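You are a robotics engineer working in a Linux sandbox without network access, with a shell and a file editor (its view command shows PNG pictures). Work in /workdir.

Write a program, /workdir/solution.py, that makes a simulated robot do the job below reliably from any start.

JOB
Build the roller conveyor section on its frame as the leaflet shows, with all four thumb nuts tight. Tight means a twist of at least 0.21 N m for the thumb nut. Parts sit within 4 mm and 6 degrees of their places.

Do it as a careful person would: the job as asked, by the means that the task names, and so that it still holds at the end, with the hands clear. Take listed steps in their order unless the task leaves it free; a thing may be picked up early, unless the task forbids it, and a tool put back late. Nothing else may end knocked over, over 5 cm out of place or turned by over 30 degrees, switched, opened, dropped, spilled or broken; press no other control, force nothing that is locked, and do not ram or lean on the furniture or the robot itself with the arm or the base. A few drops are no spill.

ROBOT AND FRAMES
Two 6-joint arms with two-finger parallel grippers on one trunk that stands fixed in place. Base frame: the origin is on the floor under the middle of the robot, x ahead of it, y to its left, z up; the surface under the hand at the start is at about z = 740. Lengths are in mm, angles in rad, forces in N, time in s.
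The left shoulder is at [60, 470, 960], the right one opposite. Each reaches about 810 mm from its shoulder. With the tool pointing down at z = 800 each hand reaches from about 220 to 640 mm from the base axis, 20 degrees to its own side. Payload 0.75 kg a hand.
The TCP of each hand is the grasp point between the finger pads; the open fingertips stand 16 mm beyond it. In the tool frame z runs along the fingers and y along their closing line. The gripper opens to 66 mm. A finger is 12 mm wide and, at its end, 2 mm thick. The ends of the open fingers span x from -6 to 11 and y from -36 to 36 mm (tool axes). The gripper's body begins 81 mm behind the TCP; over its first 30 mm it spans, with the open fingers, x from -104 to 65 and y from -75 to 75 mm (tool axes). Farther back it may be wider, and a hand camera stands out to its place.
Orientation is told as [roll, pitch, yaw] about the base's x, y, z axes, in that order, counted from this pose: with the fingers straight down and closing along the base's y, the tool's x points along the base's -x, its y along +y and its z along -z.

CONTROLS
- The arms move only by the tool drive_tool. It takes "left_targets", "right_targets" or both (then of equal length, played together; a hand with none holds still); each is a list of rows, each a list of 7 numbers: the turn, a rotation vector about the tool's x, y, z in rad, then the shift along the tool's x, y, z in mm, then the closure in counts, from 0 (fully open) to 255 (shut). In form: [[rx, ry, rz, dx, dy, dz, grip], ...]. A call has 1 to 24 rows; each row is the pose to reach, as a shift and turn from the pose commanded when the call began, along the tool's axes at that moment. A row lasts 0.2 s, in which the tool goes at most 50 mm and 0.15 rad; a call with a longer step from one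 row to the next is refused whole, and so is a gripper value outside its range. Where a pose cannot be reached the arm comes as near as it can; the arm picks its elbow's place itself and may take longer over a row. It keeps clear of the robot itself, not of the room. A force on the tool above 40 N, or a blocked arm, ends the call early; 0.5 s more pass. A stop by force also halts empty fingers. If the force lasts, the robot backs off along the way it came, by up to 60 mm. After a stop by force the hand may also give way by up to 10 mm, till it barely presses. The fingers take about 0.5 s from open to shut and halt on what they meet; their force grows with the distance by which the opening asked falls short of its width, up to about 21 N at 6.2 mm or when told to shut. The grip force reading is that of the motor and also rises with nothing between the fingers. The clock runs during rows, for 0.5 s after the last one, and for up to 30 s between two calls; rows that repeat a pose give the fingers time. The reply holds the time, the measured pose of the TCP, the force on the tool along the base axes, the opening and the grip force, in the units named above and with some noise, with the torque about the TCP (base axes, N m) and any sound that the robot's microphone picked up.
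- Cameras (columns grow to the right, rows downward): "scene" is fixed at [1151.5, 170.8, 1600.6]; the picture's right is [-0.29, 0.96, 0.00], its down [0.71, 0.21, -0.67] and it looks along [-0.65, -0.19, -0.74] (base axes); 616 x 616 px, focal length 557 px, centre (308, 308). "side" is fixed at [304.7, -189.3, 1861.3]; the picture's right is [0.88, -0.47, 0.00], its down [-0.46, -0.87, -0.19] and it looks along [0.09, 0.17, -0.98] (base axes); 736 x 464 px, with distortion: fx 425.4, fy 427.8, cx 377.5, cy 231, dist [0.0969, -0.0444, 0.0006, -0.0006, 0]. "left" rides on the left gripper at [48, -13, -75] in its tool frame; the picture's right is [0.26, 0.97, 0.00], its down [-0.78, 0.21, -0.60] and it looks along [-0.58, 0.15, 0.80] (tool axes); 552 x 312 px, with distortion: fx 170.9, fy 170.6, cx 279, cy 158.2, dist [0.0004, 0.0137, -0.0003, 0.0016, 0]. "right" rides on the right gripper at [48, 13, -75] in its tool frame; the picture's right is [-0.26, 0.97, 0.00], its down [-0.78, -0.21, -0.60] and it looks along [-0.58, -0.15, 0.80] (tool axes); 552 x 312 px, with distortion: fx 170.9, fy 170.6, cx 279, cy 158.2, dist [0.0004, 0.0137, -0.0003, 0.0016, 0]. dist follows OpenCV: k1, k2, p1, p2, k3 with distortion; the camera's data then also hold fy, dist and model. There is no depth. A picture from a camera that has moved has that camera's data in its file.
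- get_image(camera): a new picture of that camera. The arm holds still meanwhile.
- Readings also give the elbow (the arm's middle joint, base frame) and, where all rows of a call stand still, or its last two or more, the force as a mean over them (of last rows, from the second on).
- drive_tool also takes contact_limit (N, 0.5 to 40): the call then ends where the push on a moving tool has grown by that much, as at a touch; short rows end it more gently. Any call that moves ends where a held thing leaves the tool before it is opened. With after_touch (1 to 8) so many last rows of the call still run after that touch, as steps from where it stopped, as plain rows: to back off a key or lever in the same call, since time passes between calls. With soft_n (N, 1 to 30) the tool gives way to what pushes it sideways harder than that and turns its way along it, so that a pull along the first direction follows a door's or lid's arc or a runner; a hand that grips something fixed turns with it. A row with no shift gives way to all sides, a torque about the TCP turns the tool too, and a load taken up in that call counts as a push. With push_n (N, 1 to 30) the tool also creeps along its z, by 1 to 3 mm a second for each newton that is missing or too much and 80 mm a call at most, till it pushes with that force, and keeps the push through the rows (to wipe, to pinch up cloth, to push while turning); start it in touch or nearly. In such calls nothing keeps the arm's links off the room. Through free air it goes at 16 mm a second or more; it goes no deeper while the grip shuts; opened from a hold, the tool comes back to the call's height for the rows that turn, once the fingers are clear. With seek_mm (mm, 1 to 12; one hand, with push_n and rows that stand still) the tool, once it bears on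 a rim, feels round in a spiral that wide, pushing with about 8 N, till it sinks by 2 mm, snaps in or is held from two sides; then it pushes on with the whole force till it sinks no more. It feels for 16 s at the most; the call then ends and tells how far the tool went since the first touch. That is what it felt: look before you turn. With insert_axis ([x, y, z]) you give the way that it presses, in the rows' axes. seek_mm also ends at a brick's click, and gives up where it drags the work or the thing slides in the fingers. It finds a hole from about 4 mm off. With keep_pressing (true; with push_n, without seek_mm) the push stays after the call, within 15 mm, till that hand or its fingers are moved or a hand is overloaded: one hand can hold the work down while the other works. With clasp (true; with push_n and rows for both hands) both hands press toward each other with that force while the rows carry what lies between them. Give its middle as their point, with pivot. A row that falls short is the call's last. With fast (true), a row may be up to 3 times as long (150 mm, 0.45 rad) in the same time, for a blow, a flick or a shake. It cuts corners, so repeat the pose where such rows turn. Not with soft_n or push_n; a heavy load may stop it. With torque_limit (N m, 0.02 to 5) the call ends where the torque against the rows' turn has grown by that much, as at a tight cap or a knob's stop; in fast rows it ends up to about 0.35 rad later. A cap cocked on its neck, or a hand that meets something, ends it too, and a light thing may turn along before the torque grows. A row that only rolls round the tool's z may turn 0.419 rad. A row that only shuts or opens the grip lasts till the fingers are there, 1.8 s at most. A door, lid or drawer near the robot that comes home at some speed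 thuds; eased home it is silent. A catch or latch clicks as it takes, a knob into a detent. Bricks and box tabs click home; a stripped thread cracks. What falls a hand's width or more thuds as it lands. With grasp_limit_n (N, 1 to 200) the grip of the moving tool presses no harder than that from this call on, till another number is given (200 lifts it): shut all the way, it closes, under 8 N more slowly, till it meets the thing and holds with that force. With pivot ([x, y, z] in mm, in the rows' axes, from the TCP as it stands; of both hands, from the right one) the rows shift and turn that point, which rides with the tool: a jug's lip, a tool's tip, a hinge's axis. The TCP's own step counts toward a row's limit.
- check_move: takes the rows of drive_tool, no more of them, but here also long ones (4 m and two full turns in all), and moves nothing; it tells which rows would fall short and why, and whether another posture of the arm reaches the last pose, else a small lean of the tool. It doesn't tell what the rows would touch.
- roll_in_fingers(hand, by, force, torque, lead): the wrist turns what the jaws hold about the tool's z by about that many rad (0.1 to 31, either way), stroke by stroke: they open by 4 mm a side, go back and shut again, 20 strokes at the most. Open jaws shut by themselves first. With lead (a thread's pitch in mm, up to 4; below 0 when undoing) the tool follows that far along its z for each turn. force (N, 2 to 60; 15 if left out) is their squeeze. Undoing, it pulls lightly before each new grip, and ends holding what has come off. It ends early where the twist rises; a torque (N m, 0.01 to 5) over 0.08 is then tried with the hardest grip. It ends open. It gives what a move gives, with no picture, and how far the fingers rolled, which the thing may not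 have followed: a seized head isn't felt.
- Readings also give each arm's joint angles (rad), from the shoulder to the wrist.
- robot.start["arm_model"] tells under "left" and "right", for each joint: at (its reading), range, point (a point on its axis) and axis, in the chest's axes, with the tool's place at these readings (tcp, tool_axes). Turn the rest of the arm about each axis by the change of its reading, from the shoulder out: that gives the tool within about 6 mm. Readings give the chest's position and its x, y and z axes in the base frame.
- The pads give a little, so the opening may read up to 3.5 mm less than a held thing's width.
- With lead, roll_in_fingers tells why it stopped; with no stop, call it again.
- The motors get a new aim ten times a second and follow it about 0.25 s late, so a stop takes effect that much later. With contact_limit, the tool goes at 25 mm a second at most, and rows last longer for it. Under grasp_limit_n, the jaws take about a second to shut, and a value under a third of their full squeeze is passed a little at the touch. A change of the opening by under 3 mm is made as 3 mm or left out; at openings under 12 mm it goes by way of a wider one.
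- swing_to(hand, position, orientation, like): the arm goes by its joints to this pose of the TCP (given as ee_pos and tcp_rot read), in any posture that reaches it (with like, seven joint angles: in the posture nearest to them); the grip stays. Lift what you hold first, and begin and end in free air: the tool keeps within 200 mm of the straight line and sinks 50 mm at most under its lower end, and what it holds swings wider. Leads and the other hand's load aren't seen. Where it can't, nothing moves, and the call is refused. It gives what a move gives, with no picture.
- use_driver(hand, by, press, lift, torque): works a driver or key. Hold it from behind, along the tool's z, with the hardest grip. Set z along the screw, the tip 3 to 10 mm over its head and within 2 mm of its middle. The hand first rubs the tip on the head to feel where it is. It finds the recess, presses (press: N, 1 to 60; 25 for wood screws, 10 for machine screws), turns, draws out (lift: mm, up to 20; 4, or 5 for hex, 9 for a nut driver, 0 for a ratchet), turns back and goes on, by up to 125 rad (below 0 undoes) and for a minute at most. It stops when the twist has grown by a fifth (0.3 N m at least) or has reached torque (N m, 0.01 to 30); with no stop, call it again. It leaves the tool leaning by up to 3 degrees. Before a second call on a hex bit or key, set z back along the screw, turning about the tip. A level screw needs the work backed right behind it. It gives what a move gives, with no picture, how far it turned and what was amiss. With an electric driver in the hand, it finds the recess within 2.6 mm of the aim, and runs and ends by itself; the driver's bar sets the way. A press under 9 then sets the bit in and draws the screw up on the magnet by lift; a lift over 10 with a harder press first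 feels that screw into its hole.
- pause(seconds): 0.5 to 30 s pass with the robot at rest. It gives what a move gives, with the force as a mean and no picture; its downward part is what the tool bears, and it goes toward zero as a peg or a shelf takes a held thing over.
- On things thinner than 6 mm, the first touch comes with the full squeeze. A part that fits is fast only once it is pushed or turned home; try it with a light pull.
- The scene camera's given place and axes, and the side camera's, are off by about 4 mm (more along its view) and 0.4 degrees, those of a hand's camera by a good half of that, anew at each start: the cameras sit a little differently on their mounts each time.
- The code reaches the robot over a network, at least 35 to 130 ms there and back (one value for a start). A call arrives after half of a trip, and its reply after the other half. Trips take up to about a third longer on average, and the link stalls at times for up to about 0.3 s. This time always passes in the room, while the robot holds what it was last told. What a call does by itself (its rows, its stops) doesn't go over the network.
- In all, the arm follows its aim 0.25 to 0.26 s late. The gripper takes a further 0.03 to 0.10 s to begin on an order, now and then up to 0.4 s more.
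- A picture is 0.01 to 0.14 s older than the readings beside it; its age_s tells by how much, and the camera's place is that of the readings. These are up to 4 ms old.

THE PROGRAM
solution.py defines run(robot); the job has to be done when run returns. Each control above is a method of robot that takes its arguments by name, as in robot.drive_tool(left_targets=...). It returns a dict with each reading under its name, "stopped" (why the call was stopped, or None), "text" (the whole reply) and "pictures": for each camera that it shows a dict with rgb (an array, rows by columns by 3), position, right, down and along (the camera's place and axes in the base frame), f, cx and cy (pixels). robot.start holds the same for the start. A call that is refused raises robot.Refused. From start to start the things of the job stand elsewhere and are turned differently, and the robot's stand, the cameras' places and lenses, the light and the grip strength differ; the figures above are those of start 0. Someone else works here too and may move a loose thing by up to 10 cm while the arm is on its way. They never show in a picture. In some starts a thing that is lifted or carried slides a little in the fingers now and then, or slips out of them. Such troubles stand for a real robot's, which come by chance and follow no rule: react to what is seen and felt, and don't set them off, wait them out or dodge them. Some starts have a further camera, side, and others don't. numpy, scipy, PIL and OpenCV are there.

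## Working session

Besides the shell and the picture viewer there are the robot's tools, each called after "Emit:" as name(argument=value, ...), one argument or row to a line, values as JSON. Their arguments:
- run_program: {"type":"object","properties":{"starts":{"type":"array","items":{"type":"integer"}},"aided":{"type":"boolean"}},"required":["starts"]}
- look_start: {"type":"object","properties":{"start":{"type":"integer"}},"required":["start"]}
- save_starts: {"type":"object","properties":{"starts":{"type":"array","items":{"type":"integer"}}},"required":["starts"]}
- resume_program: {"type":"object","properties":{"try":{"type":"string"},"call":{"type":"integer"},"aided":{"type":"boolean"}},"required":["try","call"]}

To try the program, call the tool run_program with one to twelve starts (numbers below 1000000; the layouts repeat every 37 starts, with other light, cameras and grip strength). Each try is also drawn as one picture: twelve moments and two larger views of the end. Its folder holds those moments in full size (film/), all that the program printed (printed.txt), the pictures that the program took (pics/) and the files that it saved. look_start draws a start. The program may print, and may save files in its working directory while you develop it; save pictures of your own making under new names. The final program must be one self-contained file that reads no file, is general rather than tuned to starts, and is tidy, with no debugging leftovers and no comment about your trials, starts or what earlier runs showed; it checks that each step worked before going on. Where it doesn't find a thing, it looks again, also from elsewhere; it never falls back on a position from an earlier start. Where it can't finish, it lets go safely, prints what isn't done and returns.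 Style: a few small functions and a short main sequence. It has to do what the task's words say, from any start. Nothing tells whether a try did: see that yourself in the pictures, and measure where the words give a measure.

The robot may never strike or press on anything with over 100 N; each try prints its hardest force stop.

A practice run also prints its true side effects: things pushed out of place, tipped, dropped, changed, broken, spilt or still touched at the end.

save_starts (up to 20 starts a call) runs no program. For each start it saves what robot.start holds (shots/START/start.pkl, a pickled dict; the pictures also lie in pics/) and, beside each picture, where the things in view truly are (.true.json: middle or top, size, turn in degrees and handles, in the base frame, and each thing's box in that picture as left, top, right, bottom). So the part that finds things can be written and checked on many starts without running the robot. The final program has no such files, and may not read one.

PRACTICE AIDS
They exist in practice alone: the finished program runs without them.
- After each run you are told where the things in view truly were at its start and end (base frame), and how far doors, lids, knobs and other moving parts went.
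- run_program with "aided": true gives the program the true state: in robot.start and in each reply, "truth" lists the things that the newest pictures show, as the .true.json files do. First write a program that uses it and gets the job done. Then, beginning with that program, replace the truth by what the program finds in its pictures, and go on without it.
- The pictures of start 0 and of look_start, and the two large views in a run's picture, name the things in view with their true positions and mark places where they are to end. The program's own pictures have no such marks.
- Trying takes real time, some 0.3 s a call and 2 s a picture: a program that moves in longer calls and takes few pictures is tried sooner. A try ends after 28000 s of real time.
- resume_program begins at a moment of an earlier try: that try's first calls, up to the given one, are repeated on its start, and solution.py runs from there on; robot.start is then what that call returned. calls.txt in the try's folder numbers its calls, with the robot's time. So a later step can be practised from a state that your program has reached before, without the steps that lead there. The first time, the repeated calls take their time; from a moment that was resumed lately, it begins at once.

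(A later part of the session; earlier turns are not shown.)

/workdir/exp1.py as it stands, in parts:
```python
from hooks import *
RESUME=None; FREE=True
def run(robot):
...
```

```bash
cd /workdir; cat src/f_calib.py src/g_cell.py src/h_plan.py
```

```text
# ---------------------------------------------------------------- what the robot knows of its cell

class Calibration:
    """Finds both arms' errors and the frame's place from all sightings of the frame."""
    FLOOR = np.diag(np.repeat([0.0005, 0.15], 3) ** 2)

    def __init__(self, arms, frame):
        self.arms, self.frame = arms, frame
        self.places = np.array([[*frame.place[:2], yaw_of(frame.pose)]])
        self.spreads = [np.array([60, 60, 0.2])]
        self.first_guess = self.places[0].copy()
        self.sightings = []

    def loosen(self, by):
        """From now on the frame may lie that many mm from where it was."""
        self.places = np.vstack([self.places, [*self.frame.place[:2], yaw_of(self.frame.pose)]])
        self.spreads.append(by * np.array([1, 1, 1 / 200]))

    def add(self, arm, seen, information):
        root = np.linalg.cholesky(np.linalg.inv(2 * np.linalg.inv(information) + self.FLOOR)).T
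        self.sightings.append((arm, arm.joints, seen, root, len(self.places) - 1))
        for _ in range(3):
            self.improve()
        self.frame.pose = flat(*self.places[-1])

    def improve(self):
        size, count = len(ERROR_SPREAD), self.places.size
        links = np.eye(count) - np.eye(count, k=-3)
        prior = np.zeros((2 * size + count,) * 2)
        prior[:-count, :-count] = np.diag(np.tile(1 / ERROR_SPREAD, 2))
        prior[-count:, -count:] = links / np.concatenate(self.spreads)[:, None]
        state = np.r_[self.arms[0].errors, self.arms[1].errors, (self.places - self.first_guess).ravel()]
        slopes, misses = [], []
        for arm, joints, seen, root, epoch in self.sightings:
            frame, (camera, twists) = flat(*self.places[epoch]), arm.camera(joints)
            slope, first = np.zeros((6, len(state))), size * self.arms.index(arm)
            slope[:, first:first + size] = -twists_in(frame, twists).T
            first = 2 * size + 3 * epoch
            slope[3:5, first:first + 2], slope[2, first + 2] = frame[:2, :2].T, 1
            slopes.append(root @ slope)
            misses.append(root @ step_between(camera @ seen, frame))
        slopes, misses, weights = np.array(slopes), np.array(misses), np.ones(len(misses))
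        for _ in range(4):
            rows = np.vstack([prior, *(slopes * weights[:, None, None])])
            step = -np.linalg.solve(rows.T @ rows, rows.T @ np.r_[prior @ state, (misses * weights[:, None]).ravel()])
            weights = (1 + ((misses + slopes @ step) ** 2).sum(1) / 20) ** -0.5
        self.arms[0].errors += step[:size]
        self.arms[1].errors += step[size:2 * size]
        self.places += step[2 * size:].reshape(-1, 3)



# Places from which a hand looks at the frame: ahead, to its own side and up from the frame's middle, and its yaw.
VANTAGES = [(-130, 70, 220, 0), (-60, 180, 220, -1.2), (-20, 90, 190, 0)]


class Cell:
    """The arms, the frame, the parts and the bare places of the table, as the hand cameras have shown them."""
    CHART = grid(np.arange(205, 1000, 10), np.arange(-700, 701, 10), [TABLE])

    def __init__(self, robot):
        self.robot = robot
        self.arms = [Arm(robot, 'left'), Arm(robot, 'right')]
        self.frame = Frame(flat(520, 20, 0))
        self.leaflet = Leaflet(flat(900, 0, 0))
        self.calibration = None
        self.home = None                                                 # where the frame stood at first
        self.cradles, self.stands = [], []
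        self.parts = []
        self.fixtures = [Fixture(at(0, 0, 810), (376, 1220, 52))]      # the robot's own plate
        self.bare = np.zeros(len(self.CHART), bool)
        self.ease = 4.0                                                  # how far the near rail is raised to slide lightly

    @property
    def things(self):
        return [self.frame, self.leaflet] + self.parts + self.fixtures

    def loose(self, kind=Part):
        return [part for part in self.parts if isinstance(part, kind) and part.seat is None]

    def seated(self):
        return [part for part in self.parts if part.seat is not None]

    def make_way(self, arm):
        for other in self.arms:
            if other is not arm and not other.parked and not other.held:
                other.park()

    def picture(self, arm):
        self.carry_along()
        view = View(self.robot.get_image(camera=arm.name)['pictures'][arm.name], arm.eye(arm.pose))
        view.hands = [Hand(other.pose) for other in self.arms if other is not arm and other.held]
        mask_fingers(view, arm.pose, arm.width)
        return view

    def frame_edges(self, view, with_parts):
        """The function that gives the frame's edges left in sight and, if asked, those of the parts on it."""
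        def edges_at(seen):
            riders = [(type(part)(view.pose @ seen @ part.seat), part.seat) for part in self.seated()]
            others = [rider for rider, _ in riders] + self.loose() + view.hands
            edges = [self.frame.edges_in(view, others)(seen)]
            for rider, seat in riders * with_parts:
                own = rider.edges_in(view, others + [Frame(view.pose @ seen)])(seen @ seat)
                edges.append(np.c_[apply(seat, own[:, :3]), own[:, 3:] @ seat[:3, :3].T])
            return np.vstack(edges)
        return edges_at

    def frame_marks(self, view):
        """Points of the frame and of the parts on it that should show in some colour."""
        marks = []
        for thing, seat in [(self.frame, np.eye(4))] + [(part, part.seat) for part in self.seated()]:
            for points, colour in thing.marks(apply(inverse(thing.pose), view.pose[:3, 3])):
                others = [part for part in self.seated() if part is not thing]
                marks.append((apply(seat, points[in_sight(view, apply(thing.pose, points), others)]), colour))
        return marks

    def fit_frame(self, view, search):
        """Fits the frame where it is expected and, if that suits the picture better, up to `search` mm from there."""
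        coarse = search > 20
        seen, edges_at = inverse(view.pose) @ self.frame.pose, self.frame_edges(view, coarse)
        spread, stride = np.repeat([0.01 + min(search, 40) / 1000, 3 + min(search, 40) / 3], 3), 6 if coarse else 2
        reaches = (7, 7, 5, 4, 3, 2.5, 2, 2) if coarse else (4, 3, 2.5, 2, 2)
        fit = view.fit(seen, edges_at, spread, reaches)
        if search and len(edges_at(seen)):
            poses = poses_around(seen, steps(search, stride), steps(search, stride), steps(search / 300, stride / 200))
            other = view.fit(view.best_match(poses, edges_at(seen), stride / 4, self.frame_marks(view)), edges_at, spread, reaches)
            if other.count > 1.04 * fit.count + 4:
                return other
        return fit

    def look(self, arm, search=0):
        """Takes a picture. Where the frame shows, it improves the calibration and the frame's place."""
        view = self.picture(arm)
        seen, information, share, count = self.fit_frame(view, search)
        view.shows_frame = share > 0.6 and count > (80 if search > 20 else 50 if search else 30)
        if view.shows_frame:
            if not self.calibration:
                pose = view.pose @ seen
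                self.frame.pose = flat(*pose[:2, 3], yaw_of(pose))
                self.calibration = Calibration(self.arms, self.frame)
            self.calibration.add(arm, seen, information)
            view.pose = arm.eye(arm.pose)
            self.carry_along()
        return view

    def set_frame(self, pose):
        self.frame.pose = pose
        for part in self.seated():
            part.pose = pose @ part.seat

    def carry_along(self):
        """Brings the poses of the parts on the frame and in the hands up to date."""
        self.set_frame(self.frame.pose)
        for arm in self.arms:
            if arm.held:
                arm.held.pose = arm.pose @ arm.grip

    def other(self, arm):
        return self.arms[arm is self.arms[0]]

    @property
    def busier_arm(self):
        return min(self.arms, key=lambda arm: arm.parked)

    def look_from(self, arm, position, target, yaw, search=0):
        """Looks at a point from as near to a position as the arm can get."""
        self.make_way(arm)
        position, inward = np.array(position, float), np.r_[330, 400 * arm.side, position[2]] - position
        for share in np.arange(0, 1, 0.03):
            pose = at(*position + share * inward) @ turn(2, yaw) @ DOWN
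            ahead, wanted = pose[:3, :3] @ [-0.26, 0.12 * arm.side, 0.96], target - arm.eye(pose)[:3, 3]
            pose[:3, :3] = cv2.Rodrigues(np.cross(ahead, wanted / np.linalg.norm(wanted)))[0] @ pose[:3, :3]
            if arm.solve(pose) is not None:
                break
        arm.travel(arm.raised(pose, pose[2, 3]))
        return self.look(arm, search)

    def find_frame(self):
        """Looks for the frame from high up, from one place after another."""
        if self.calibration:
            self.calibration.loosen(60)
        for (y, yaw), arm in itertools.product(((120, 0), (250, -0.7), (0, 0.5)), self.arms):
            x = self.frame.place[0]
            if self.look_from(arm, (x - 170, y * arm.side, 1060), self.frame.place, yaw * arm.side, 150).shows_frame:
                return
        raise Trouble('the frame was not found')

    def sight_frame(self, arm, doubt):
        """Measures the frame's place anew when it may have moved by some mm. Returns the picture."""
        self.calibration.loosen(doubt)
        for x, y, z, yaw in VANTAGES:
            middle = self.frame.place
            view = self.look_from(arm, middle + [x, y * arm.side, z], middle + [0, 0, 30], yaw * arm.side, 4 + doubt)
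            if view.shows_frame:
                return view
        raise Trouble('the frame is not where it was')

    def calibrate(self, arm):
        """Looks at the frame from all round, at first from far off."""
        k, shown = arm.side, 0
        for x, y, z, yaw in ((-170, 100, 300, 0), (-60, 230, 220, -1.4), (-150, 60, 170, 0.7), (-20, 120, 260, -2.2),
                             (-100, 150, 140, -0.7), (-200, 380, 190, -0.6)):
            middle = self.frame.place
            shown += self.look_from(arm, middle + [x, y * k, z], middle + [0, 20 * k, 30], yaw * k, 48 if shown < 2 else 8).shows_frame
        if shown < 4:
            raise Trouble(f'the {arm.name} camera did not show the frame often enough')

    def survey(self, arm, kinds, shift=(0, 0)):
        """Looks over the arm's half of the table for loose parts and bare places."""
        k, found = arm.side, []
        for x, y, ahead, yaw in ((-170, 60, 30, 0), (-50, 100, 150, 0), (-30, 330, 0, -1.4), (0, 330, 120, 0), (-130, 350, 40, 0)):
            below = self.home[:3, 3] + [x + shift[0], y * k + shift[1], 0]
            view = self.look_from(arm, below + [0, 0, 320], below + [ahead, 0, 0], yaw * k)
            pixels = view.project(self.CHART)
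            self.bare |= view.sees(pixels) & (sample(view.coloured(is_table), pixels[None])[0] > 0.9)
            found += [part for kind in kinds for part in parts_in(view, kind, self.frame)]
        return found

    def take_stock(self):
        """Finds the loose parts anew, and looks from other places while any is missing."""
        self.parts = self.seated()
        self.bare[:] = False
        for shift in ((0, 0), (70, 60), (-60, -60)):
            found = [part for arm in self.arms for part in self.survey(arm, self.missing(), shift)]
            for part in sorted(found, key=lambda part: -part.quality):
                room = all(other.distance(part.spine()).min() > 5 for other in self.parts)
                if room and type(part) in self.missing():
                    self.parts.append(part)
            if not self.missing():
                return
        raise Trouble('not found: ' + ', '.join(kind.name for kind in self.missing()))

    def find_leaflet(self):
        """It stands beyond the frame where no table top has shown, with bare table before and beside it."""
        poses = poses_around(self.home @ at(190), steps(100, 10), steps(250, 10), steps(0.4, 0.04))
        chart = self.bare.reshape(-1, 141).astype(np.float32)

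        def bare_share(points):
            cells = (points @ poses[:, :3, :3].transpose(0, 2, 1) + poses[:, None, :3, 3] - self.CHART[0]) / 10
            return sample(chart, cells[..., 1::-1]).mean(1)

        under = grid([8, 25, 45], steps(200, 20), [0])
        around = np.vstack([grid([-10], steps(220, 20), [0]), grid([0, 15, 30, 45], [-222, 222], [0])])
        self.leaflet.pose = poses[(bare_share(around) - 3 * bare_share(under)).argmax()]
        LOG('leaflet', (self.leaflet.pose @ at(96.5))[:2, 3], np.degrees(yaw_of(self.leaflet.pose)), self.table_edge)

    def missing(self):
        return [kind for kind in KINDS if sum(isinstance(part, kind) for part in self.parts) < kind.count]

    @property
    def table_edge(self):
        """Where the table begins in front of the robot."""
        xs, counts = np.unique(self.CHART[self.bare & (abs(self.CHART[:, 1]) < 450), 0], return_counts=True)
        return xs[counts > 20].min() - 5

    def shows_in_seat(self, view, part):
        seat = self.frame.pose @ part.seat
        quality = refit(view, part, self.things, 0, (0.02, 0.02, 0.03, 2, 2, 2))
        miss, part.pose = step_between(seat, part.pose), seat
        LOG('seated', part.name, '%.2f' % quality, miss, self.frame.place[:2])
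        return view.shows_frame and quality > 0.35 and np.linalg.norm(miss[3:]) < 4

    def check_seats(self, parts):
        """Looks from one place after another till these parts have shown in their seats. Tells whether all did."""
        self.calibration.loosen(3)
        for arm, (x, y, z, yaw) in itertools.product((self.busier_arm, self.other(self.busier_arm)), VANTAGES):
            if parts:
                middle = self.frame.place
                view = self.look_from(arm, middle + [x, y * arm.side, z], middle + [0, 0, 30], yaw * arm.side, 7)
                parts = [part for part in parts if not self.shows_in_seat(view, part)]
        for part in parts:
            part.seat = None
        return not parts

    def explore(self):
        """Finds where everything is. The first time it also calibrates the arms and notes where things belong."""
        self.find_frame()
        if self.home is None:
            for arm in self.arms:
                self.calibrate(arm)
            self.home = self.frame.pose.copy()
        self.check_seats(self.seated())
        self.take_stock()
        self.find_leaflet()
        if not self.stands:
            self.cradles = [part.pose for part in self.loose(Roller)]
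            self.stands = [Fixture(flat(*part.place[:2], yaw_of(part.pose), TABLE + part.stand[2] / 2), part.stand)
                           for part in self.parts if part.stand]
            self.fixtures += self.stands
        CHECKPOINT(self)


# ---------------------------------------------------------------- planning grasps

PAD = at(3.5, 0, 8)       # where the pads bear, in the tool's axes
LEANS = [0, 7, -7, 14, -14, 20, -20, 25, 30, 35, 40, 45, 50]
PLAYS = [16, 12, 9, 7]    # how much wider than a part the fingers may open


def grip_of(part, lean=0, offset=None):
    """A part's pose in the tool's axes. A positive lean lowers the camera's side of the hand."""
    along, up = offset or part.offsets[0]
    return PAD @ DOWN @ turn(1, np.radians(lean)) @ at(-along, 0, -up - part.pinch)


def clearance(things, floor, arm, tool, opening):
    """How near the hand comes to things, or to a floor, which the fingertips may brush."""
    points = apply(tool, hand_points(opening, arm.side))
    near = [thing for thing in things if thing.distance(tool[None, :3, 3])[0] < 210]
    return min([points[:, 2].min() - floor + 5] + [thing.distance(points).min() for thing in near])


def strain(arm, tools, lift):
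    """How awkward poses are for an arm that also has to rise above them; infinite if not safely in reach."""
    low = tools.copy()
    low[:, :2, 3] += (tools - arm.shoulder)[:, :2, 3] / 150
    joints, in_reach = arm.solve_all(np.vstack([at(z=-4) @ low, at(z=lift) @ low]))
    low, high = np.split(joints, 2)
    cost = 23 * (1 + tools[:, 2, 2]) + (low[:, 5] / 2.2) ** 4 + (0.75 / np.minimum(low, high)[:, 2]) ** 3 + (0.4 / low[:, 4]) ** 2
    return np.where(np.all(np.split(in_reach, 2), 0), cost, np.inf)


def best_spin(cell, arm, part, pose, grip):
    """The cost of holding a part at a pose, and the spin of the part that leaves the arm least strain and most room."""
    things, tools = [thing for thing in cell.things if thing is not part], pose @ np.array(part.spins) @ inverse(grip)
    best, best_spin = np.inf, None
    for cost, index in sorted(zip(strain(arm, tools, part.entry + 14), itertools.count())):
        if cost < best:
            room = clearance(things, pose[2, 3] - part.size[2] / 2, arm, tools[index], part.size[1] + PLAYS[-1])
            cost += max(0, 8 - room) ** 2 / 5
            if room > 0 and cost < best:
                best, best_spin = cost, part.spins[index]
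    return best, best_spin


def best_opening(cell, arm, part, tool):
    """The opening that leaves the fingers most room between a part and its neighbours."""
    things = [thing for thing in cell.things if thing is not part]
    return part.size[1] + max(PLAYS, key=lambda play: min(play / 2, 1 + clearance(things, 0, arm, tool, part.size[1] + play)))


def plan_carry(cell, part, start, goal, upright=False):
    """The best way to carry a part from one pose to another: cost, arm and grip."""
    best, leans = (np.inf, None, None), [0] if upright else [lean for lean in LEANS if lean <= part.steepest]
    for lean, offset, arm in itertools.product(leans, part.offsets, cell.arms):
        cost, grip = (offset[0] / 12) ** 2 + offset[1], grip_of(part, lean, offset)
        for pose in (start, goal):
            if cost < best[0]:
                cost += best_spin(cell, arm, part, pose, grip)[0]
        if cost < best[0]:
            best = cost, arm, grip
    return best
```

```bash
cd /workdir; cat src/i_handle.py src/j_shift.py src/k_fit.py
```

```text
# ---------------------------------------------------------------- picking and placing

HELD_SPREAD = (0.01, 0.1, 0.012, 4, 0.8, 3)
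VIEWS_DIFFER = np.diag(np.repeat([0.003, 0.5], 3) ** 2)


def descend(arm, pose):
    """Goes down through what should be free air."""
    arm.move(pose, stride=8, learn=False)
    if arm.pose[2, 3] > pose[2, 3] + 12:
        raise Trouble(f'the {arm.name} hand met something on its way down')


def holds(arm, width):
    return width - 5 < arm.width < width + 3


def sight(cell, arm, part, tool):
    """Measures a part's place from just above the tool pose that will take it."""
    vantage = tool @ at(np.clip(part.size[0] / 2 - 25, 0, 85), 0, -60)
    cell.make_way(arm)
    arm.rise()
    arm.opening = OPEN
    arm.travel(arm.raised(vantage, part.place[2] + part.pinch + 85))
    view, before = cell.look(arm), part.pose
    part.quality = refit(view, part, cell.things, 4.5, (1e-3, 1e-3, 0.015, 2, 2, 0.5))
    LOG('sight', part.name, '%.2f' % part.quality, step_between(before, part.pose))
    if part.quality < 0.4:
        part.pose = before
        raise Trouble(f'the {part.name} is not where it was')


def still_there(cell, arm, part):
    before = part.pose
    quality = refit(cell.picture(arm), part, cell.things, 0, (1e-3, 1e-3, 0.015, 2, 2, 0.5))
    LOG('still', part.name, '%.2f' % quality, step_between(before, part.pose))
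    part.pose = before
    return quality > 0.2


def take(cell, arm, part, grip):
    """Closes the fingers on a part."""
    spin = best_spin(cell, arm, part, part.pose, grip)[1]
    sight(cell, arm, part, part.pose @ spin @ inverse(grip))
    tool = part.pose @ spin @ inverse(grip)
    arm.opening = best_opening(cell, arm, part, tool)
    arm.move(arm.raised(tool @ at(z=-50), tool[2, 3] + 50))
    arm.move(tool @ at(z=-30), stride=8)
    arm.settle(tool @ at(z=-30), 1.0)
    if not still_there(cell, arm, part):
        raise Trouble(f'the {part.name} has been moved')
    descend(arm, tool)
    arm.settle(tool, 1.0)
    arm.set_fingers(0)
    if not holds(arm, part.size[1]):
        raise Trouble(f'the fingers missed the {part.name}')
    arm.held, arm.grip = part, inverse(arm.pose) @ part.pose @ spin
    arm.grip[:3, :3], arm.grip[1, 3] = grip[:3, :3], 0


def pick(cell, arm, part, grip):
    """Takes a part and lifts it clear."""
    take(cell, arm, part, grip)
    part.origin, part.seat, part.bound_for = (part.pose, part.seat, arm.pose), None, None
    arm.move(at(z=part.entry + 12) @ arm.pose, stride=8, learn=False)


def carry(cell, arm, pose):
    """Takes the held part to a pose. Where it could swing into the leaflet, it goes round nearer the robot."""
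    limit = cell.leaflet.front(TRAVEL - 45) - max(arm.held.size[0] / 2 + abs(arm.grip[0, 3]), 60) - 20
    arm.rise()
    for end in (arm.pose, arm.raised(pose, TRAVEL)):
        if end[0, 3] > limit:
            LOG('round', end[:2, 3], limit)
            arm.move(at(limit - end[0, 3]) @ end)
    arm.travel(pose)


def fit_slipped(view, arm):
    """Fits a held part that may have slid or tipped between the pads."""
    part = arm.held
    seen, edges_at, pads = inverse(view.pose) @ part.pose, part.edges_in(view, view.hands), inverse(arm.grip) @ PAD
    fit = view.fit(seen, edges_at, HELD_SPREAD, (3, 2.5, 2, 1.5, 1.5))
    if not len(edges_at(seen)):
        return fit
    slips = [pads @ at(x, 0, z) @ turn(1, tip) @ inverse(pads) for x, z, tip in grid(steps(15, 1.5), steps(12, 1.5), steps(0.3, 0.03))]
    slid = view.best_match(seen @ np.array(slips), edges_at(seen), 0.8, part.marks(inverse(seen)[:3, 3]))
    other = view.fit(slid, edges_at, HELD_SPREAD, (2.5, 2, 1.5, 1.5))
    LOG('slip?', fit[2:], other[2:], step_between(seen, fit.pose), step_between(fit.pose, other.pose))
    return other if other.count > 1.15 * fit.count + 2 else fit


def see_held(cell, arm):
    """Measures how the part sits in the hand. All but a nut also need the other hand's view from the side."""
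    part, other, views = arm.held, cell.other(arm), []
    cell.carry_along()
    if not isinstance(part, Nut):
        cell.calibration.loosen(1)
        views.append(cell.look_from(other, part.place + [-40, 190 * other.side, 120], part.place - [0, 0, 15], -0.8 * other.side, 6))
    views.append(cell.look(arm))
    if not holds(arm, part.size[1]):
        raise Trouble(f'the {part.name} has slipped from the fingers')
    fit = fit_slipped(views[0], arm)
    pose, spread = views[0].pose @ fit.pose, np.linalg.inv(2 * np.linalg.inv(fit.information) + VIEWS_DIFFER)
    if isinstance(part, Nut) and np.linalg.norm(step_between(part.pose, pose)[:3]) < 0.12:
        pose[:3, :3], spread = part.pose[:3, :3], (1e-3, 1e-3, 1e-3, 3, 1, 1.5)
    own = views[-1].fit(inverse(views[-1].pose) @ pose, part.edges_in(views[-1], []), spread, (3, 2.5, 2, 1.5))
    LOG('held', views[-1].shows_frame, own[2:], step_between(part.pose, views[-1].pose @ own.pose), np.sqrt(np.diag(np.linalg.inv(own.information))))
    arm.grip = inverse(arm.pose) @ views[-1].pose @ own.pose


def let_go(arm, opening):
    """Takes the pressure off, opens the fingers and draws them straight back."""
    arm.held = None
    arm.relax()
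    arm.set_fingers(opening)
    back = arm.pose @ at(z=-40)
    arm.move(arm.raised(back, back[2, 3]), stride=10, learn=False)


def put_down(cell, arm, goal):
    """Lays the held part on the table or on its stand."""
    part = arm.held
    spin = best_spin(cell, arm, part, goal, arm.grip)[1]
    if spin is None:
        raise Trouble(f'the {part.name} cannot be put down there')
    carry(cell, arm, at(z=35) @ goal @ spin @ inverse(arm.grip))
    if part.stand:
        see_held(cell, arm)
    tool = goal @ spin @ inverse(arm.grip)
    arm.settle(at(z=25) @ tool, 1.2)
    arm.move(at(z=-4) @ tool, stride=6, learn=False)
    if not holds(arm, part.size[1]):
        raise Trouble(f'the {part.name} has slipped from the fingers')
    pose = arm.pose @ arm.grip
    part.pose = flat(*pose[:2, 3], yaw_of(pose), goal[2, 3])
    let_go(arm, best_opening(cell, arm, part, arm.pose))


def move_part(cell, part, goals, dearest=np.inf):
    """Carries a loose part to the first of some poses that one arm can take it to at a bearable cost. Tells whether it did."""
    for goal in goals:
        cost, arm, grip = plan_carry(cell, part, part.pose, goal)
        if cost < dearest:
            LOG('move', part.name, part.place, goal[:3, 3], arm.name, cost)
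            pick(cell, arm, part, grip)
            put_down(cell, arm, goal)
            return True
    return False


# ---------------------------------------------------------------- sliding the frame

def rail_grip(arm):
    """The tool's pose, in the frame's axes, on its own end of the near rail."""
    return at(-88.5, 169 * arm.side - 3, 45) @ turn(2, -arm.side * np.pi / 2) @ turn(1, -0.38) @ DOWN @ inverse(PAD)


def way_is_clear(cell, goal):
    """Whether the frame can slide straight to a pose without touching anything."""
    sweep = [Fixture(cell.frame.pose + share * (goal - cell.frame.pose), (2 * RAIL_OUTSIDE, 2 * RAIL_END, 2 * RAIL_TOP))
             for share in np.linspace(0.2, 1, 9)]
    margins = [(stand, 5) for stand in cell.stands] + [(part, 18 if isinstance(part, Roller) else 8) for part in cell.loose()]
    return all(frame.distance(thing.rim()).min() > margin for thing, margin in margins for frame in sweep)


def felt_frame(cell, grips):
    """The frame's pose as the two hands on it tell."""
    (left, right), (on_left, on_right) = [arm.pose[:2, 3] for arm in cell.arms], [grip[:2, 3] for grip in grips]
    yaw = wrapped(np.arctan2(*(left - right)[::-1]) - np.arctan2(*(on_left - on_right)[::-1]))
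    return flat(*(left + right) / 2, yaw) @ at(*-(on_left + on_right) / 2)


def move_both(cell, grips, goal):
    """Takes both hands straight from the frame's place to a pose of it, at the height of that pose all the way."""
    left, right = cell.arms
    start = at(z=goal[2, 3] - TABLE) @ cell.frame.pose
    way = step_between(start, goal)
    count = min(21, 2 + int(np.linalg.norm(way[3:]) / 6))
    poses = [start @ from_step(way * k / count) for k in (*range(count + 1), count)]
    aims = {arm: arm.aims([arm.reach(pose @ grip) for pose in poses]) for arm, grip in zip(cell.arms, grips)}
    reply = cell.robot.drive_tool(**left.rows(aims[left]), **right.rows(aims[right]))
    for arm in cell.arms:
        arm.arrive(reply, aims[arm][-1])
    cell.set_frame(felt_frame(cell, grips))
    if reply['stopped']:
        cell.ease = min(cell.ease + 4 * ('force' in reply['stopped']), 12)
        raise Trouble(f"the arms were stopped: {reply['stopped']}")


def take_frame(cell):
    """Grips the near rail at both ends. Returns each tool's pose in the frame's axes."""
    cell.sight_frame(cell.busier_arm, 2)
    for arm in cell.arms:
        arm.rise()
        arm.opening, tool = OPEN, cell.frame.pose @ rail_grip(arm)
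        arm.travel(arm.raised(tool, tool[2, 3] + 70))
        cell.look(arm, 6)
    for arm in cell.arms:
        tool = cell.frame.pose @ rail_grip(arm)
        arm.move(tool @ at(z=-25))
        arm.settle(tool @ at(z=-25), 1.0)
        descend(arm, tool)
        arm.settle(tool, 1.0)
        arm.set_fingers(0)
        if not 27 < arm.width < 45:
            raise Trouble('the fingers missed the rail')
    return [inverse(cell.frame.pose) @ arm.pose for arm in cell.arms]


def slide_frame(cell, goal, within):
    """Slides the frame over the table with both hands, to within some mm of a pose."""
    grips, aim = take_frame(cell), at(z=cell.ease) @ goal
    for _ in range(4):
        move_both(cell, grips, aim)
        miss = step_between(cell.frame.pose, goal)
        LOG('slide', goal[:2, 3], miss, [arm.width for arm in cell.arms])
        if np.linalg.norm(miss * [0, 0, 200, 1, 1, 0]) < within:
            break
        aim = aim @ from_step(0.6 * miss)
    move_both(cell, grips, cell.frame.pose)
    for arm in cell.arms:
        let_go(arm, OPEN)
    cell.sight_frame(cell.arms[0], 12)


# ---------------------------------------------------------------- fitting parts to the frame

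TIGHT = 0.21              # N m
LEAD = 1.25 / (2 * np.pi)      # how far a nut advances for each rad
STARTED = 6.4             # how far above its seat a nut is after its first stroke
ON_STUD = 8.7             # how far above its seat a nut reads when it is pressed on the top of its stud
PULL = 8.0                # how far the hand is told to rise to try a started nut
STROKE = 2.8              # how far the wrist rolls to either side


def over_seat(cell, arm, seat, height):
    return at(z=height) @ cell.frame.pose @ seat @ inverse(arm.grip)


def off_seat(cell, arm, seat):
    """The held part's offset from a seat."""
    return (arm.pose @ arm.grip - cell.frame.pose @ seat)[:3, 3]


def line_up(cell, arm, seat):
    """Brings the held part to just above where it will meet the frame."""
    height = arm.held.entry + 8
    arm.move(over_seat(cell, arm, seat, height + 14), stride=8)
    see_held(cell, arm)
    arm.move(over_seat(cell, arm, seat, height), stride=8)
    arm.settle(over_seat(cell, arm, seat, height), 0.7)
    LOG('line', off_seat(cell, arm, seat), arm.joints[2])


def lower_into(cell, arm, seat):
    """Lowers the held part by stages and feels round where it catches. Tells whether it went home."""
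    entry = arm.held.entry
    line_up(cell, arm, seat)
    for height in np.linspace(entry - 8, -5, int(entry / 10) + 1):
        arm.move(over_seat(cell, arm, seat, height), stride=3, learn=False)
        LOG('lower', height, off_seat(cell, arm, seat))
        if off_seat(cell, arm, seat)[2] > max(height + 6, 2.5):
            arm.seek()
            LOG('seek', off_seat(cell, arm, seat))
            break
    x, y, z = off_seat(cell, arm, seat)
    return np.hypot(x, y) < 5 and z < 3 and holds(arm, arm.held.size[1])


def turned_as_held(cell, arm, seat):
    return seat @ turn(2, yaw_of(inverse(cell.frame.pose @ seat) @ arm.pose @ arm.grip))


def centre_on_nut(cell, arm, seat, height):
    """Brings the open fingers round the nut; if they have risen off it, from above."""
    seat = turned_as_held(cell, arm, seat)
    if off_seat(cell, arm, seat)[2] > height + 9:
        arm.settle(over_seat(cell, arm, seat, height + 22), 0.9)
    arm.settle(over_seat(cell, arm, seat, height), 0.9)


def touch_stud(cell, arm, seat, aim):
    """Lifts the held nut and sets it down aside from its stud's axis by (x, y). Returns its offset from the seat.

    The hand always comes in from the same side, so that the joints' friction leads it astray alike each time.
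    """
    x, y, z = off_seat(cell, arm, seat)
    run_up, high = aim - 6 * arm.chain(arm.joints)[0][:2, 1], max(z, 16)
    way = [at(x, y, z), at(x, y, high), at(*run_up, high), at(*run_up, high), at(*(run_up + aim) / 2, high)]
    path = [arm.reach(shift @ over_seat(cell, arm, seat, 0)) for shift in way + [at(*aim, z) for z in (16, 13, 10, 7, 4, 2, 2)]]
    arm.play(arm.aims(path[1:], path[0]))
    LOG('touch', aim, off_seat(cell, arm, seat))
    return off_seat(cell, arm, seat)


def gauge_nut(cell, arm, seat, aim):
    """The camera tells in which direction the held nut is, and a touch on the stud how far. Returns how the touch strayed."""
    touch, nut = touch_stud(cell, arm, seat, aim), arm.pose @ arm.grip
    sight = (nut @ at(z=7.5) - arm.eye(arm.pose))[:3, 3]
    arm.grip = inverse(arm.pose) @ at(*sight / sight[2] * (ON_STUD - touch[2])) @ nut
    return touch[:2] - aim


def check_grip(arm, within):
    if np.linalg.norm(step_between(grip_of(arm.held), arm.grip) * [40, 40, 0, 1, 1, 0.6]) > within:
        raise Trouble('the thumb nut has slid too far in the fingers')


def withstands_pull(arm):
    """Tries to raise the hand a little, and comes back. Tells whether it was held down."""
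    low, high = arm.pose, at(z=PULL) @ arm.pose
    arm.move(high, stride=2, learn=False)
    shortfall = high[2, 3] - arm.pose[2, 3]
    LOG('pull', shortfall, (arm.pose - high)[:2, 3])
    arm.move(low, stride=2, learn=False)
    return shortfall > 2.5


def catches_thread(cell, arm, seat):
    """Turns the pressed nut by a stroke. Tells whether the thread holds it."""
    before = off_seat(cell, arm, seat)
    if arm.roll(STROKE - arm.wrist):
        raise Trouble('the hand was disturbed as it started a thumb nut')
    LOG('catch', before, off_seat(cell, arm, seat))
    return withstands_pull(arm)


def set_on_stud(cell, arm, seat):
    """Feels the stud's top with the held nut, tries the likeliest places till it sinks, and starts it. Tells whether it did."""
    arm.roll(-STROKE - arm.wrist)
    seat = turned_as_held(cell, arm, seat)
    line_up(cell, arm, seat)
    check_grip(arm, 8)
    drift = np.mean([gauge_nut(cell, arm, seat, aside * arm.pose[:2, 1]) for aside in (5.5, -5.5)], 0)
    LOG('gauged', step_between(grip_of(arm.held), arm.grip), arm.pose[:2, 0], drift)
    check_grip(arm, 4)
    spots, top = grid(steps(5, 0.5), steps(5, 0.5)), ON_STUD
    chance = np.exp(-(spots ** 2).sum(1) / 6)
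    for _ in range(16):
        spot = spots[chance.argmax()]
        touch = touch_stud(cell, arm, seat, spot - drift)
        if abs(touch[2] - top) > 1.3:
            return touch[2] < top and catches_thread(cell, arm, seat)
        chance *= 1 - 0.9 * np.exp(-((spots - touch[:2]) ** 2).sum(1) / 1.5)
        drift += 0.3 * (touch[:2] - spot)
        top += 0.3 * (touch[2] - top)
    return False


def take_anew(cell, arm, seat):
    """Opens the fingers, rolls the hand back and takes the nut again. Where the stud has drawn the hand tells where the frame is."""
    nut = arm.held
    arm.grip = grip_of(nut)
    cell.set_frame(at(*0.6 * off_seat(cell, arm, seat)[:2]) @ cell.frame.pose)
    arm.relax()
    arm.set_fingers(nut.size[1] + 12)
    arm.roll(-STROKE - arm.wrist)
    centre_on_nut(cell, arm, seat, nut.seat[2, 3] - seat[2, 3])
    arm.set_fingers(0)
    if not holds(arm, nut.size[1]):
        raise Trouble('a thumb nut does not sit straight on its stud')


def turn_nut(arm, seat, angle, **options):
    """Turns the held nut on and keeps count of its height. Tells whether the twist stopped the hand."""
    nut, start = arm.held, arm.wrist
    stopped = arm.roll(angle, **options)
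    nut.seat = at(z=max(nut.seat[2, 3] - seat[2, 3] - LEAD * (arm.wrist - start), 0)) @ seat
    if stopped and 'torque' not in stopped or not holds(arm, nut.size[1]):
        raise Trouble('the hand was disturbed as it turned a thumb nut')
    return bool(stopped)


def run_down(cell, arm, seat):
    """Spins the started nut, stroke by stroke, till it is nearly on the bar. Returns the twist that reads when it runs free."""
    idle = [0.0]
    while (free := (arm.held.seat[2, 3] - seat[2, 3]) / LEAD - 1) > 0.2:
        take_anew(cell, arm, seat)
        if turn_nut(arm, seat, min(free, 2 * STROKE), torque_limit=0.15):
            break
        idle.append(arm.twist)
        LOG('stroke', arm.held.seat[2, 3] - seat[2, 3], arm.twist, arm.width, off_seat(cell, arm, seat))
    return np.median(idle)


def is_tight(twists):
    """Single readings are noisy and a weak grip slips early, so the more readings agree, the less margin is asked."""
    return any(sum(twists[-count:]) / count > margin * TIGHT for count, margin in ((3, 1.6), (6, 1.4), (10, 1.15)))


def tighten(cell, arm, seat):
    """Runs the held nut down, then turns it on by ever smaller steps till the twist is well over what is asked."""
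    nut, idle, twists = arm.held, run_down(cell, arm, seat), [0.0]
    while not is_tight(twists):
        if len(twists) > 90:
            raise Trouble('a thumb nut does not get tight')
        if arm.wrist > STROKE - 0.1 or arm.width < nut.size[1] - 3:
            take_anew(cell, arm, seat)
        turn_nut(arm, seat, np.clip(0.6 * (1.6 * TIGHT - twists[-1]), 0.04, 0.2))
        twists.append(arm.twist - idle)
    LOG('tighten', ' '.join('%.2f' % twist for twist in twists), '|', idle, arm.wrist, arm.width)
    nut.seat, nut.needs_turning = seat, False


def put_in_frame(cell, arm, seat):
    """Puts the held part into its seat; where it catches, lifts it and lines it up anew."""
    part = arm.held
    part.bound_for = at(z=STARTED * part.needs_turning) @ seat
    for _ in range(4):
        spin = best_spin(cell, arm, part, cell.frame.pose @ seat, arm.grip)[1]
        if spin is None:
            raise Trouble(f'the {part.name} sits too far askew in the fingers')
        carry(cell, arm, arm.raised(over_seat(cell, arm, seat @ spin, 0), TABLE + seat[2, 3] + part.pinch + part.entry + 45))
        if (set_on_stud if part.needs_turning else lower_into)(cell, arm, seat @ spin):
            part.seat = part.bound_for
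            return
        arm.move(at(z=part.entry + 15 - off_seat(cell, arm, seat)[2]) @ arm.pose, stride=5, learn=False)
        cell.sight_frame(arm, 4)
    raise Trouble(f'the {part.name} does not go into its place')


def leave_in_frame(cell, arm):
    """Lets go of a part and looks whether it lies in its seat."""
    part = arm.held
    let_go(arm, best_opening(cell, arm, part, arm.pose))
    arm.opening = OPEN
    if not cell.check_seats([part]):
        raise Trouble(f'the {part.name} does not lie in its place')
```

```bash
cd /workdir; cat src/l_job.py src/m_main.py; cat hooks.py; cat rep.sh; cat sheet.py; cat ed.py
```

```text
# ---------------------------------------------------------------- the job

EASY, AWKWARD = 4, 12     # costs of a carry


def slot(number):
    return at(0, SLOTS[number - 1], 40)


# What goes where, in the leaflet's order; a roller for a far slot may change hands in a nearer one.
STEPS = ([(SteelRoller, 'slot 5', slot(5), slot(3))] + [(SteelRoller, f'slot {k}', slot(k), None) for k in (3, 2, 1)]
         + [(BrakeRoller, 'slot 6', slot(6), slot(4)), (BrakeRoller, 'slot 4', slot(4), None)]
         + [(EndStop, 'its channel', at(0, CHANNEL, 51), None)]
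         + [(Bar, name, at(x, 0, 56) @ turn(2, np.pi / 2), None) for name, x in (('the near rail', -STUD_X), ('the far rail', STUD_X))]
         + [(Nut, f'the stud at {x:+.0f}, {y:+.0f}', at(x, y, 72.5), None)
            for x, y in grid([-STUD_X, STUD_X], [-STUD_Y, STUD_Y])[[0, 2, 1, 3]]])


def occupant(cell, seat):
    return next((part for part in cell.parts if part.seat is not None and np.allclose(part.seat[:2], seat[:2])), None)


def nut_is_ready(cell, nut, arm):
    """Whether a nut lies clear of where the frame will go, and handy for an arm."""
    return arm.side * nut.place[1] > 300 and best_spin(cell, arm, nut, nut.pose, grip_of(nut))[0] < 3


def nut_places(cell, nut, arm):
    """Bare places for a nut: the best ones beside an arm, and the best ones between the arms."""
    inland = cv2.erode(cell.bare.reshape(-1, 141).astype(np.uint8), np.ones((7, 7)), borderValue=0).ravel() > 0
    spots = cell.CHART[inland] + [0, 0, nut.rest]
    room = np.min([thing.distance(spots) for thing in cell.things if thing is not nut], 0)
    stretches = [np.hypot(*(spots - other.shoulder[:3, 3]).T[:2]) for other in cell.arms]
    beside = abs(stretches[cell.arms.index(arm)] - 380) / 5 + abs(spots[:, 1]) / 20 + 1000 * (arm.side * spots[:, 1] < 330)
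    between = np.max(stretches, 0) / 5
    return [[at(*spot) for spot in spots[np.argsort(cost - np.minimum(room, 70))[:3]]] for cost in (beside, between)]


def ready_nuts(cell, due):
    """Lays each nut beside the arm that will fit it. Till they are due, those behind the frame may stay."""
    hands = [cell.arms[int(seat[1, 3] < 0)] for kind, _, seat, _ in STEPS if kind is Nut and not occupant(cell, seat)]
    nuts = sorted(cell.loose(Nut), key=lambda nut: nut.place[1])
    for nut, arm in sorted(zip(nuts, sorted(hands, key=lambda arm: arm.side)), key=lambda pair: -pair[0].place[1] * pair[1].side):
        if (due or nut.place[0] < cell.home[0, 3] + RAIL_OUTSIDE + 20) and not nut_is_ready(cell, nut, arm):
            beside, between = nut_places(cell, nut, arm)
            if not move_part(cell, nut, beside, 8):
                if arm.side * nut.place[1] < 0:
                    move_part(cell, nut, between)
                move_part(cell, nut, beside)


def plan_fit(cell, part, seat, station):
    """The best way to carry a part to a seat if the frame stood at a station: cost, arm and grip."""
    pose = cell.frame.pose
    cell.set_frame(station)
    plan = plan_carry(cell, part, part.pose, station @ seat, isinstance(part, Nut))
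    cell.set_frame(pose)
    return plan


def best_station(cell, part, seat):
    """The cost of fitting a part, and where the frame should stand for it; None if it may stay."""
    best = plan_fit(cell, part, seat, cell.frame.pose)[0], None
    if best[0] > EASY:
        x = max(cell.table_edge + RAIL_INSIDE + 10, 385)
        clear = [y for y in steps(120, 6) if way_is_clear(cell, flat(x, y, 0))]
        for y in {min(clear, key=lambda y: abs(y - wish)) for wish in (0, -45, 45, -90, 90) if clear}:
            cost = plan_fit(cell, part, seat, flat(x, y, 0))[0] + 1.5 + abs(y) / 90
            if cost < best[0]:
                best = cost, flat(x, y, 0)
    return best


def make_room(cell, part):
    """Moves the roller that crowds another to an empty cradle."""
    crowding = [other for other in cell.loose(Roller) if other is not part and other.distance(part.place[None])[0] < 45]
    empty = [pose for pose in cell.cradles if all(other.distance(pose[None, :3, 3])[0] > 15 for other in cell.loose())]
    empty = [pose for pose in empty if part.distance(pose[None, :3, 3])[0] > 60]
    if crowding and empty:
        move_part(cell, min(crowding, key=lambda other: other.place[0]), sorted(empty, key=lambda pose: pose[0, 3]))


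def fit_part(cell, kind, seat, halfway):
    """Brings a part of a kind to a seat, sliding the frame nearer first if that helps."""
    part = occupant(cell, seat) or halfway is not None and occupant(cell, halfway)
    if not part:
        part = min(cell.loose(kind), key=lambda part: part.distance((cell.frame.pose @ seat)[None, :3, 3])[0]
                   + 1000 * (kind is Nut and part.place[1] * seat[1, 3] < 0))
    cost, station = best_station(cell, part, seat)
    if cost > AWKWARD and part.seat is None and halfway is not None:
        return fit_part(cell, kind, halfway, None)
    if cost > AWKWARD and isinstance(part, Roller) and part.seat is None:
        make_room(cell, part)
        cost, station = best_station(cell, part, seat)
    if station is not None:
        slide_frame(cell, station, 2)
    cost, arm, grip = plan_fit(cell, part, seat, cell.frame.pose)
    if not arm:
        raise Trouble(f'no arm can bring the {part.name} to its place')
    LOG('FIT', part.name, seat[:2, 3], arm.name, '%.1f' % cost, np.degrees(np.arcsin(grip[2, 0])), grip[:3, 3])
    if part is occupant(cell, seat):
        take(cell, arm, part, grip)
    else:
        pick(cell, arm, part, grip)
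        put_in_frame(cell, arm, seat)
    if part.needs_turning:
        tighten(cell, arm, seat)
    leave_in_frame(cell, arm)


def left_to_do(cell):
    return [step for step in STEPS if not occupant(cell, step[2]) or occupant(cell, step[2]).needs_turning]


def build(cell):
    while left_to_do(cell):
        kind, _, seat, halfway = left_to_do(cell)[0]
        ready_nuts(cell, kind is Nut)
        fit_part(cell, kind, seat, halfway)
        CHECKPOINT(cell)
    put_frame_back(cell)
    if not cell.check_seats(cell.parts):
        raise Trouble('a part has left its place')


def frame_is_away(cell):
    return cell.home is not None and bool(np.linalg.norm(cell.frame.place - cell.home[:3, 3]) > 20)


def put_frame_back(cell):
    if frame_is_away(cell):
        slide_frame(cell, cell.home, 12)


def give_back(cell, arm):
    """Takes the held part back to where it came from."""
    pose, seat, _ = arm.held.origin
    if seat is None:
        put_down(cell, arm, pose)
    else:
        put_in_frame(cell, arm, seat)
        leave_in_frame(cell, arm)


def lower_back(cell, arm):
    """For a part that sits too badly to be placed: the hand returns to where it took it and lowers it gently."""
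    _, arm.held.seat, tool = arm.held.origin
    carry(cell, arm, arm.raised(tool, tool[2, 3] + 50))
    arm.move(tool, stride=5, learn=False)
    let_go(arm, arm.held.size[1] + PLAYS[1])


def free_hands(cell):
    """Puts back or lets go of whatever the hands hold, and moves them out of the way."""
    for arm in cell.arms:
        part = arm.held
        if part and part.seat is None:
            if not holds(arm, part.size[1]):
                part.seat = part.bound_for
            elif not attempt(cell, lambda _: give_back(cell, arm)) and arm.held:
                lower_back(cell, arm)
        if arm.held or arm.opening == 0:
            let_go(arm, min(arm.width + 12, OPEN))
    for arm in cell.arms:
        arm.park()


def attempt(cell, *actions):
    """Does one thing after another. Tells whether all went well."""
    try:
        for action in actions:
            action(cell)
    except (Trouble, cell.robot.Refused) as trouble:
        print('Setback:', trouble)
        LOG('TROUBLE', trouble)
        return False
    return True


def run(robot):
    finish(Cell(robot))


def finish(cell):
    setbacks = collections.Counter()
    while not attempt(cell, free_hands, Cell.explore, build, free_hands):
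        setbacks[len(left_to_do(cell))] += 1
        if max(setbacks.values()) == 5:
            attempt(cell, free_hands, put_frame_back)
            attempt(cell, free_hands)
            undone = [f'{kind.name} to {place}' for kind, place, _, _ in left_to_do(cell)]
            print('Not done:', '; '.join(undone + ['frame to where it stood'] * frame_is_away(cell)))
            return
"""dev hooks"""
import conv, pickle, time, numpy as np, cv2, os, sys
from conv import *
np.set_printoptions(precision=2,suppress=True,linewidth=170)
class Spy:
    def __init__(s,robot): s.r=robot; s.start=robot.start; s.Refused=robot.Refused; s.n=0; s.F=[]; s.last=robot.start; s.log=print; s.watch(robot.start.get('truth') or [])
    def hands(s): return [(s.last[h+'_gripper_width'],np.array(s.last[h+'_ee_pos'])) for h in ('left','right')]
    def watch(s,truth):
        s.truth=truth; known=s.__dict__.setdefault('known',{})
        for t in truth:
            c=np.array(t['centre'],float); L=known.setdefault(t['name'],[])
            if not any(np.linalg.norm(c-o)<2.5 for o in L):
                L.append(c)
                if s.n>0 and not (any(w<40 and np.linalg.norm(c-p)<75 for w,p in s.hands()) or 'leaflet' in t['name'] and len(L)==1 or min(w for w,p in s.hands())>30 and max(w for w,p in s.hands())<45): s.log('TRUTH',t['name'],c.round(0),t.get('yaw'),t.get('tilt'))
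    def __getattr__(s,k):
        f=getattr(s.r,k)
        def g(**kw):
            s.__dict__.get("before",int)(); s.n+=1; r=f(**kw); s.last={**s.last,**r}
            if k=='drive_tool':
                for h in('left','right'):
                    if h+'_targets' in kw: s.F.append((r[h+'_joint angles'][3],np.linalg.norm(r[h+'_wrist_force'])))
            if k!='get_image':
                ff=s.__dict__.get('ff') or open('forces.txt','w'); s.ff=ff
                for h in('left','right'):
                    if h+'_targets' in kw or kw.get('hand')==h: print(s.n,k[:5],h[0],len(kw.get(h+'_targets',[])),'p',np.round(r[h+'_ee_pos']),'F',np.round(r[h+'_wrist_force']),'M',np.round(r[h+'_moment'],1),'w',r[h+'_gripper_width'],'q',np.delete(r[h+'_joint angles'],2).round(2),file=ff,flush=True)
            if r.get('truth'): s.watch(r['truth'])
            if r.get('stopped'): s.log('STOP',k,r['stopped'][:90])
            for l in r['text'].split('\n'):
                if 'sound' in l.lower() or 'hear' in l.lower(): s.log('SOUND',l[:150])
            return r
        return g
def overlay(v,things,k=2):
    im=cv2.resize((v.rgb*(.6+.4*v.usable[...,None])+(1-v.usable[...,None])*[0,25,0]).clip(0,255).astype(np.uint8)[:,:,::-1],None,fx=k,fy=k,interpolation=cv2.INTER_CUBIC)
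    for t in things:
        if not hasattr(t,'edges'): continue
        T=inverse(v.pose)@t.pose; E=t.edges_in(v,things)(T)
        if len(E):
            uv,n,ok=v.outline(T,E)
            for u in uv[ok]: cv2.circle(im,tuple(((u+.5)*k*16-8).astype(int)),14,(255,0,255) if isinstance(t,Frame) else (0,255,0),-1,cv2.LINE_AA,4)
    return im
def dump(cell,name):
    r=cell.robot; cell.robot=None
    for a in cell.arms: a.robot=None
    pickle.dump((cell,r.n),open(name,'wb')); cell.robot=r
    for a in cell.arms: a.robot=r
def restore(robot,path):
    cell,n=pickle.load(open(path,'rb')); cell.robot=robot; robot.n=n
    for a in cell.arms: a.robot=robot
    return cell
class Film:
    """keeps an overlay of each picture, drawn just before the next robot call"""
    def __init__(s,robot):
        s.ims=[]; s.v=None; orig=Cell.picture; ff=Cell.fit_frame
        def pic(c,arm):
            s.flush(); s.cell=c; s.v=orig(c,arm); s.n=robot.n; s.seen=None; return s.v
        def fit(c,v,*a):
            r=ff(c,v,*a); s.seen=r; return r
        Cell.picture=pic; Cell.fit_frame=fit; robot.before=s.flush
    def flush(s):
        if s.v is None: return
        c=s.cell; F=Frame(s.v.pose@s.seen[0] if s.seen else c.frame.pose)
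        c.carry_along(); im=overlay(s.v,[F]+c.parts+s.v.hands,1.45); cv2.putText(im,'%d'%s.n+(' %.2f/%d'%s.seen[2:] if s.seen else ''),(5,20),0,.6,(255,255,255),2); s.v=None
        cv2.imwrite('o%04d.jpg'%s.n,im)

def forces(robot):
    F=np.array(robot.F); print('force by elbow',[(lo,round(F[m,1].max())) for lo,hi in zip((0,.5,.6,.7,.8,1,1.5),(.5,.6,.7,.8,1,1.5,4)) if (m:=(F[:,0]>=lo)&(F[:,0]<hi)).any()])
def patch(cell):
    c=cell.calibration; c.sightings=[(a,j,s@at(z=-2),r,e) for a,j,s,r,e in c.sightings]
    for _ in range(3): c.improve()
    cell.frame.pose=flat(*c.places[-1])
def brief(r):
    keep=[l for l in r['text'].split('\n') if not any(k in l for k in ('left_','chest','_elbow','joint angles','tcp_rot','ee_pos'))]
    return ' | '.join(keep)
#!/bin/bash
# dev: short report of a batch
for d in /workdir/runs/$1_*; do echo == $(basename $d) $(tail -1 $d/printed.txt); grep -e TROUBLE -e unsettled -e SOUND -e seek -e STOP $d/log.txt | grep -v 'sank and bears' | cut -c1-120 | head -${2:-10}
python3 - $d/log.txt <<'P'
import sys,re
n=0;out=[]
for l in open(sys.argv[1]):
    w=l.split()
    if len(w)<2: continue
    if w[1]=='touch': n+=1
    if w[1]=='catch':
        v=[float(x) for x in re.findall(r'-?\d+\.\d*',l)]; out.append('t%d %.1f>%.1f'%(n,v[2],v[5])); n=0
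    if w[1]=='pull': out.append('p'+w[2][:-1])
    if w[1]=='leaflet' and not out: out.append(' '.join(w[1:]))
    if w[1]=='round': out.append('round')
    if w[1]=='tighten':
        i=w.index('|'); t=[float(x) for x in w[2:i]]; out.append('n%d %.2f+%s w%s;'%(len(t),max(sum(t[k:k+3])/3 for k in range(len(t))),w[i+1],w[i+3][:4]))
print('  ',' '.join(out))
P
done; date
import sys,glob,cv2,numpy as np
d=sorted(glob.glob('/workdir/runs/%s*'%sys.argv[1]))[-1]; fs=sorted(glob.glob(d+'/o*.jpg')); a=[int(x) for x in sys.argv[2:]]
lo,n=a[0],(a[1] if len(a)>1 else 6)
fs=[f for f in fs if int(f[-8:-4])>=lo][:n] if len(a)<3 else [f for f in fs if int(f[-8:-4]) in a]
ims=[cv2.imread(f) for f in fs]
if len(ims)%2: ims.append(ims[0]*0)
cv2.imwrite('/workdir/v/g.png',np.vstack([np.hstack(ims[i:i+2]) for i in range(0,len(ims),2)]))
def sub(p,*pairs):
    p='/workdir/src/'+p; s=open(p).read()
    for a,b in pairs:
        assert s.count(a)==1,(p,a,s.count(a)); s=s.replace(a,b)
    open(p,'w').write(s)
def func(p,name,new):
    """replace a whole def (top-level or method)"""
    import re
    p='/workdir/src/'+p; L=open(p).read().split('\n')
    i=[k for k,l in enumerate(L) if re.match(r'\s*def %s\('%name,l)]; assert len(i)==1,(name,i); i=i[0]
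    ind=len(L[i])-len(L[i].lstrip()); j=i+1
    while j<len(L) and (not L[j].strip() or len(L[j])-len(L[j].lstrip())>ind): j+=1
    while not L[j-1].strip(): j-=1
    if not new:
        while j<len(L)-1 and not L[j].strip(): j+=1
    L[i:j]=new.strip('\n').split('\n') if new else []
    open(p,'w').write('\n'.join(L))
```

```bash
cd /workdir; sed -i 's/FREE=True/FREE=False/' exp1.py; ls runs | tail -8; grep -n -e 'sight thumb' -e TROUBLE -e 'still thumb' runs/050_start66/log.txt | head -60
```

```text
049_start64
049_start65
049_start66
049_start67
050_start63
050_start64
050_start66
050_start67
3:65 sight thumb nut 0.68 [ 0.  -0.   0.   1.4 -1.5 -0. ]
4:69 still thumb nut 0.53 [ 0.   0.   0.   0.2  0.3 -0. ]
6:88 sight thumb nut 0.36 [ 0.  -0.   0.   0.5 -1.  -0.1]
7:88 TROUBLE the thumb nut is not where it was
10:118 sight thumb nut 0.69 [-0.   0.   0.   0.  -0.3 -0. ]
11:123 still thumb nut 0.58 [-0.   0.   0.   0.4 -0.1 -0.1]
13:139 sight thumb nut 0.78 [ 0.  -0.  -0.  -0.3 -0.2  0. ]
14:143 still thumb nut 0.65 [-0.   0.   0.  -0.4 -0.5 -0.1]
16:162 sight thumb nut 0.30 [-0.   0.  -0.  -0.5  0.   0. ]
17:162 TROUBLE the thumb nut is not where it was
20:193 sight thumb nut 0.34 [-0.   0.   0.  -1.2 -0.1 -0. ]
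21:193 TROUBLE the thumb nut is not where it was
24:224 sight thumb nut 0.28 [ 0.  -0.   0.  -0.1  1.6 -0. ]
25:224 TROUBLE the thumb nut is not where it was
28:255 sight thumb nut 0.47 [-0.  -0.   0.  -1.4  0.4 -0. ]
29:259 still thumb nut 0.57 [ 0.  -0.   0.   0.2  0.1 -0.1]
31:278 sight thumb nut 0.74 [ 0.   0.   0.  -1.5  0.  -0. ]
32:281 still thumb nut 0.58 [-0.   0.  -0.   0.2  0.   0. ]
133:662 sight thumb nut 0.72 [-0.   0.   0.   0.4  1.5 -0. ]
134:665 still thumb nut 0.60 [-0.  -0.   0.  -0.1 -0.2 -0. ]
157:747 sight thumb nut 0.69 [-0.  -0.   0.  -0.2  0.2 -0. ]
158:750 still thumb nut 0.58 [ 0.  -0.  -0.  -0.  -0.2  0.1]
184:828 sight thumb nut 0.72 [ 0.   0.   0.  -0.2 -0.3 -0. ]
185:831 still thumb nut 0.60 [ 0.  -0.   0.  -0.2 -0.4 -0.1]
209:911 sight thumb nut 0.67 [-0.   0.   0.  -0.1  0.  -0. ]
210:915 still thumb nut 0.54 [ 0.   0.   0.   0.1 -0.4 -0.1]
```

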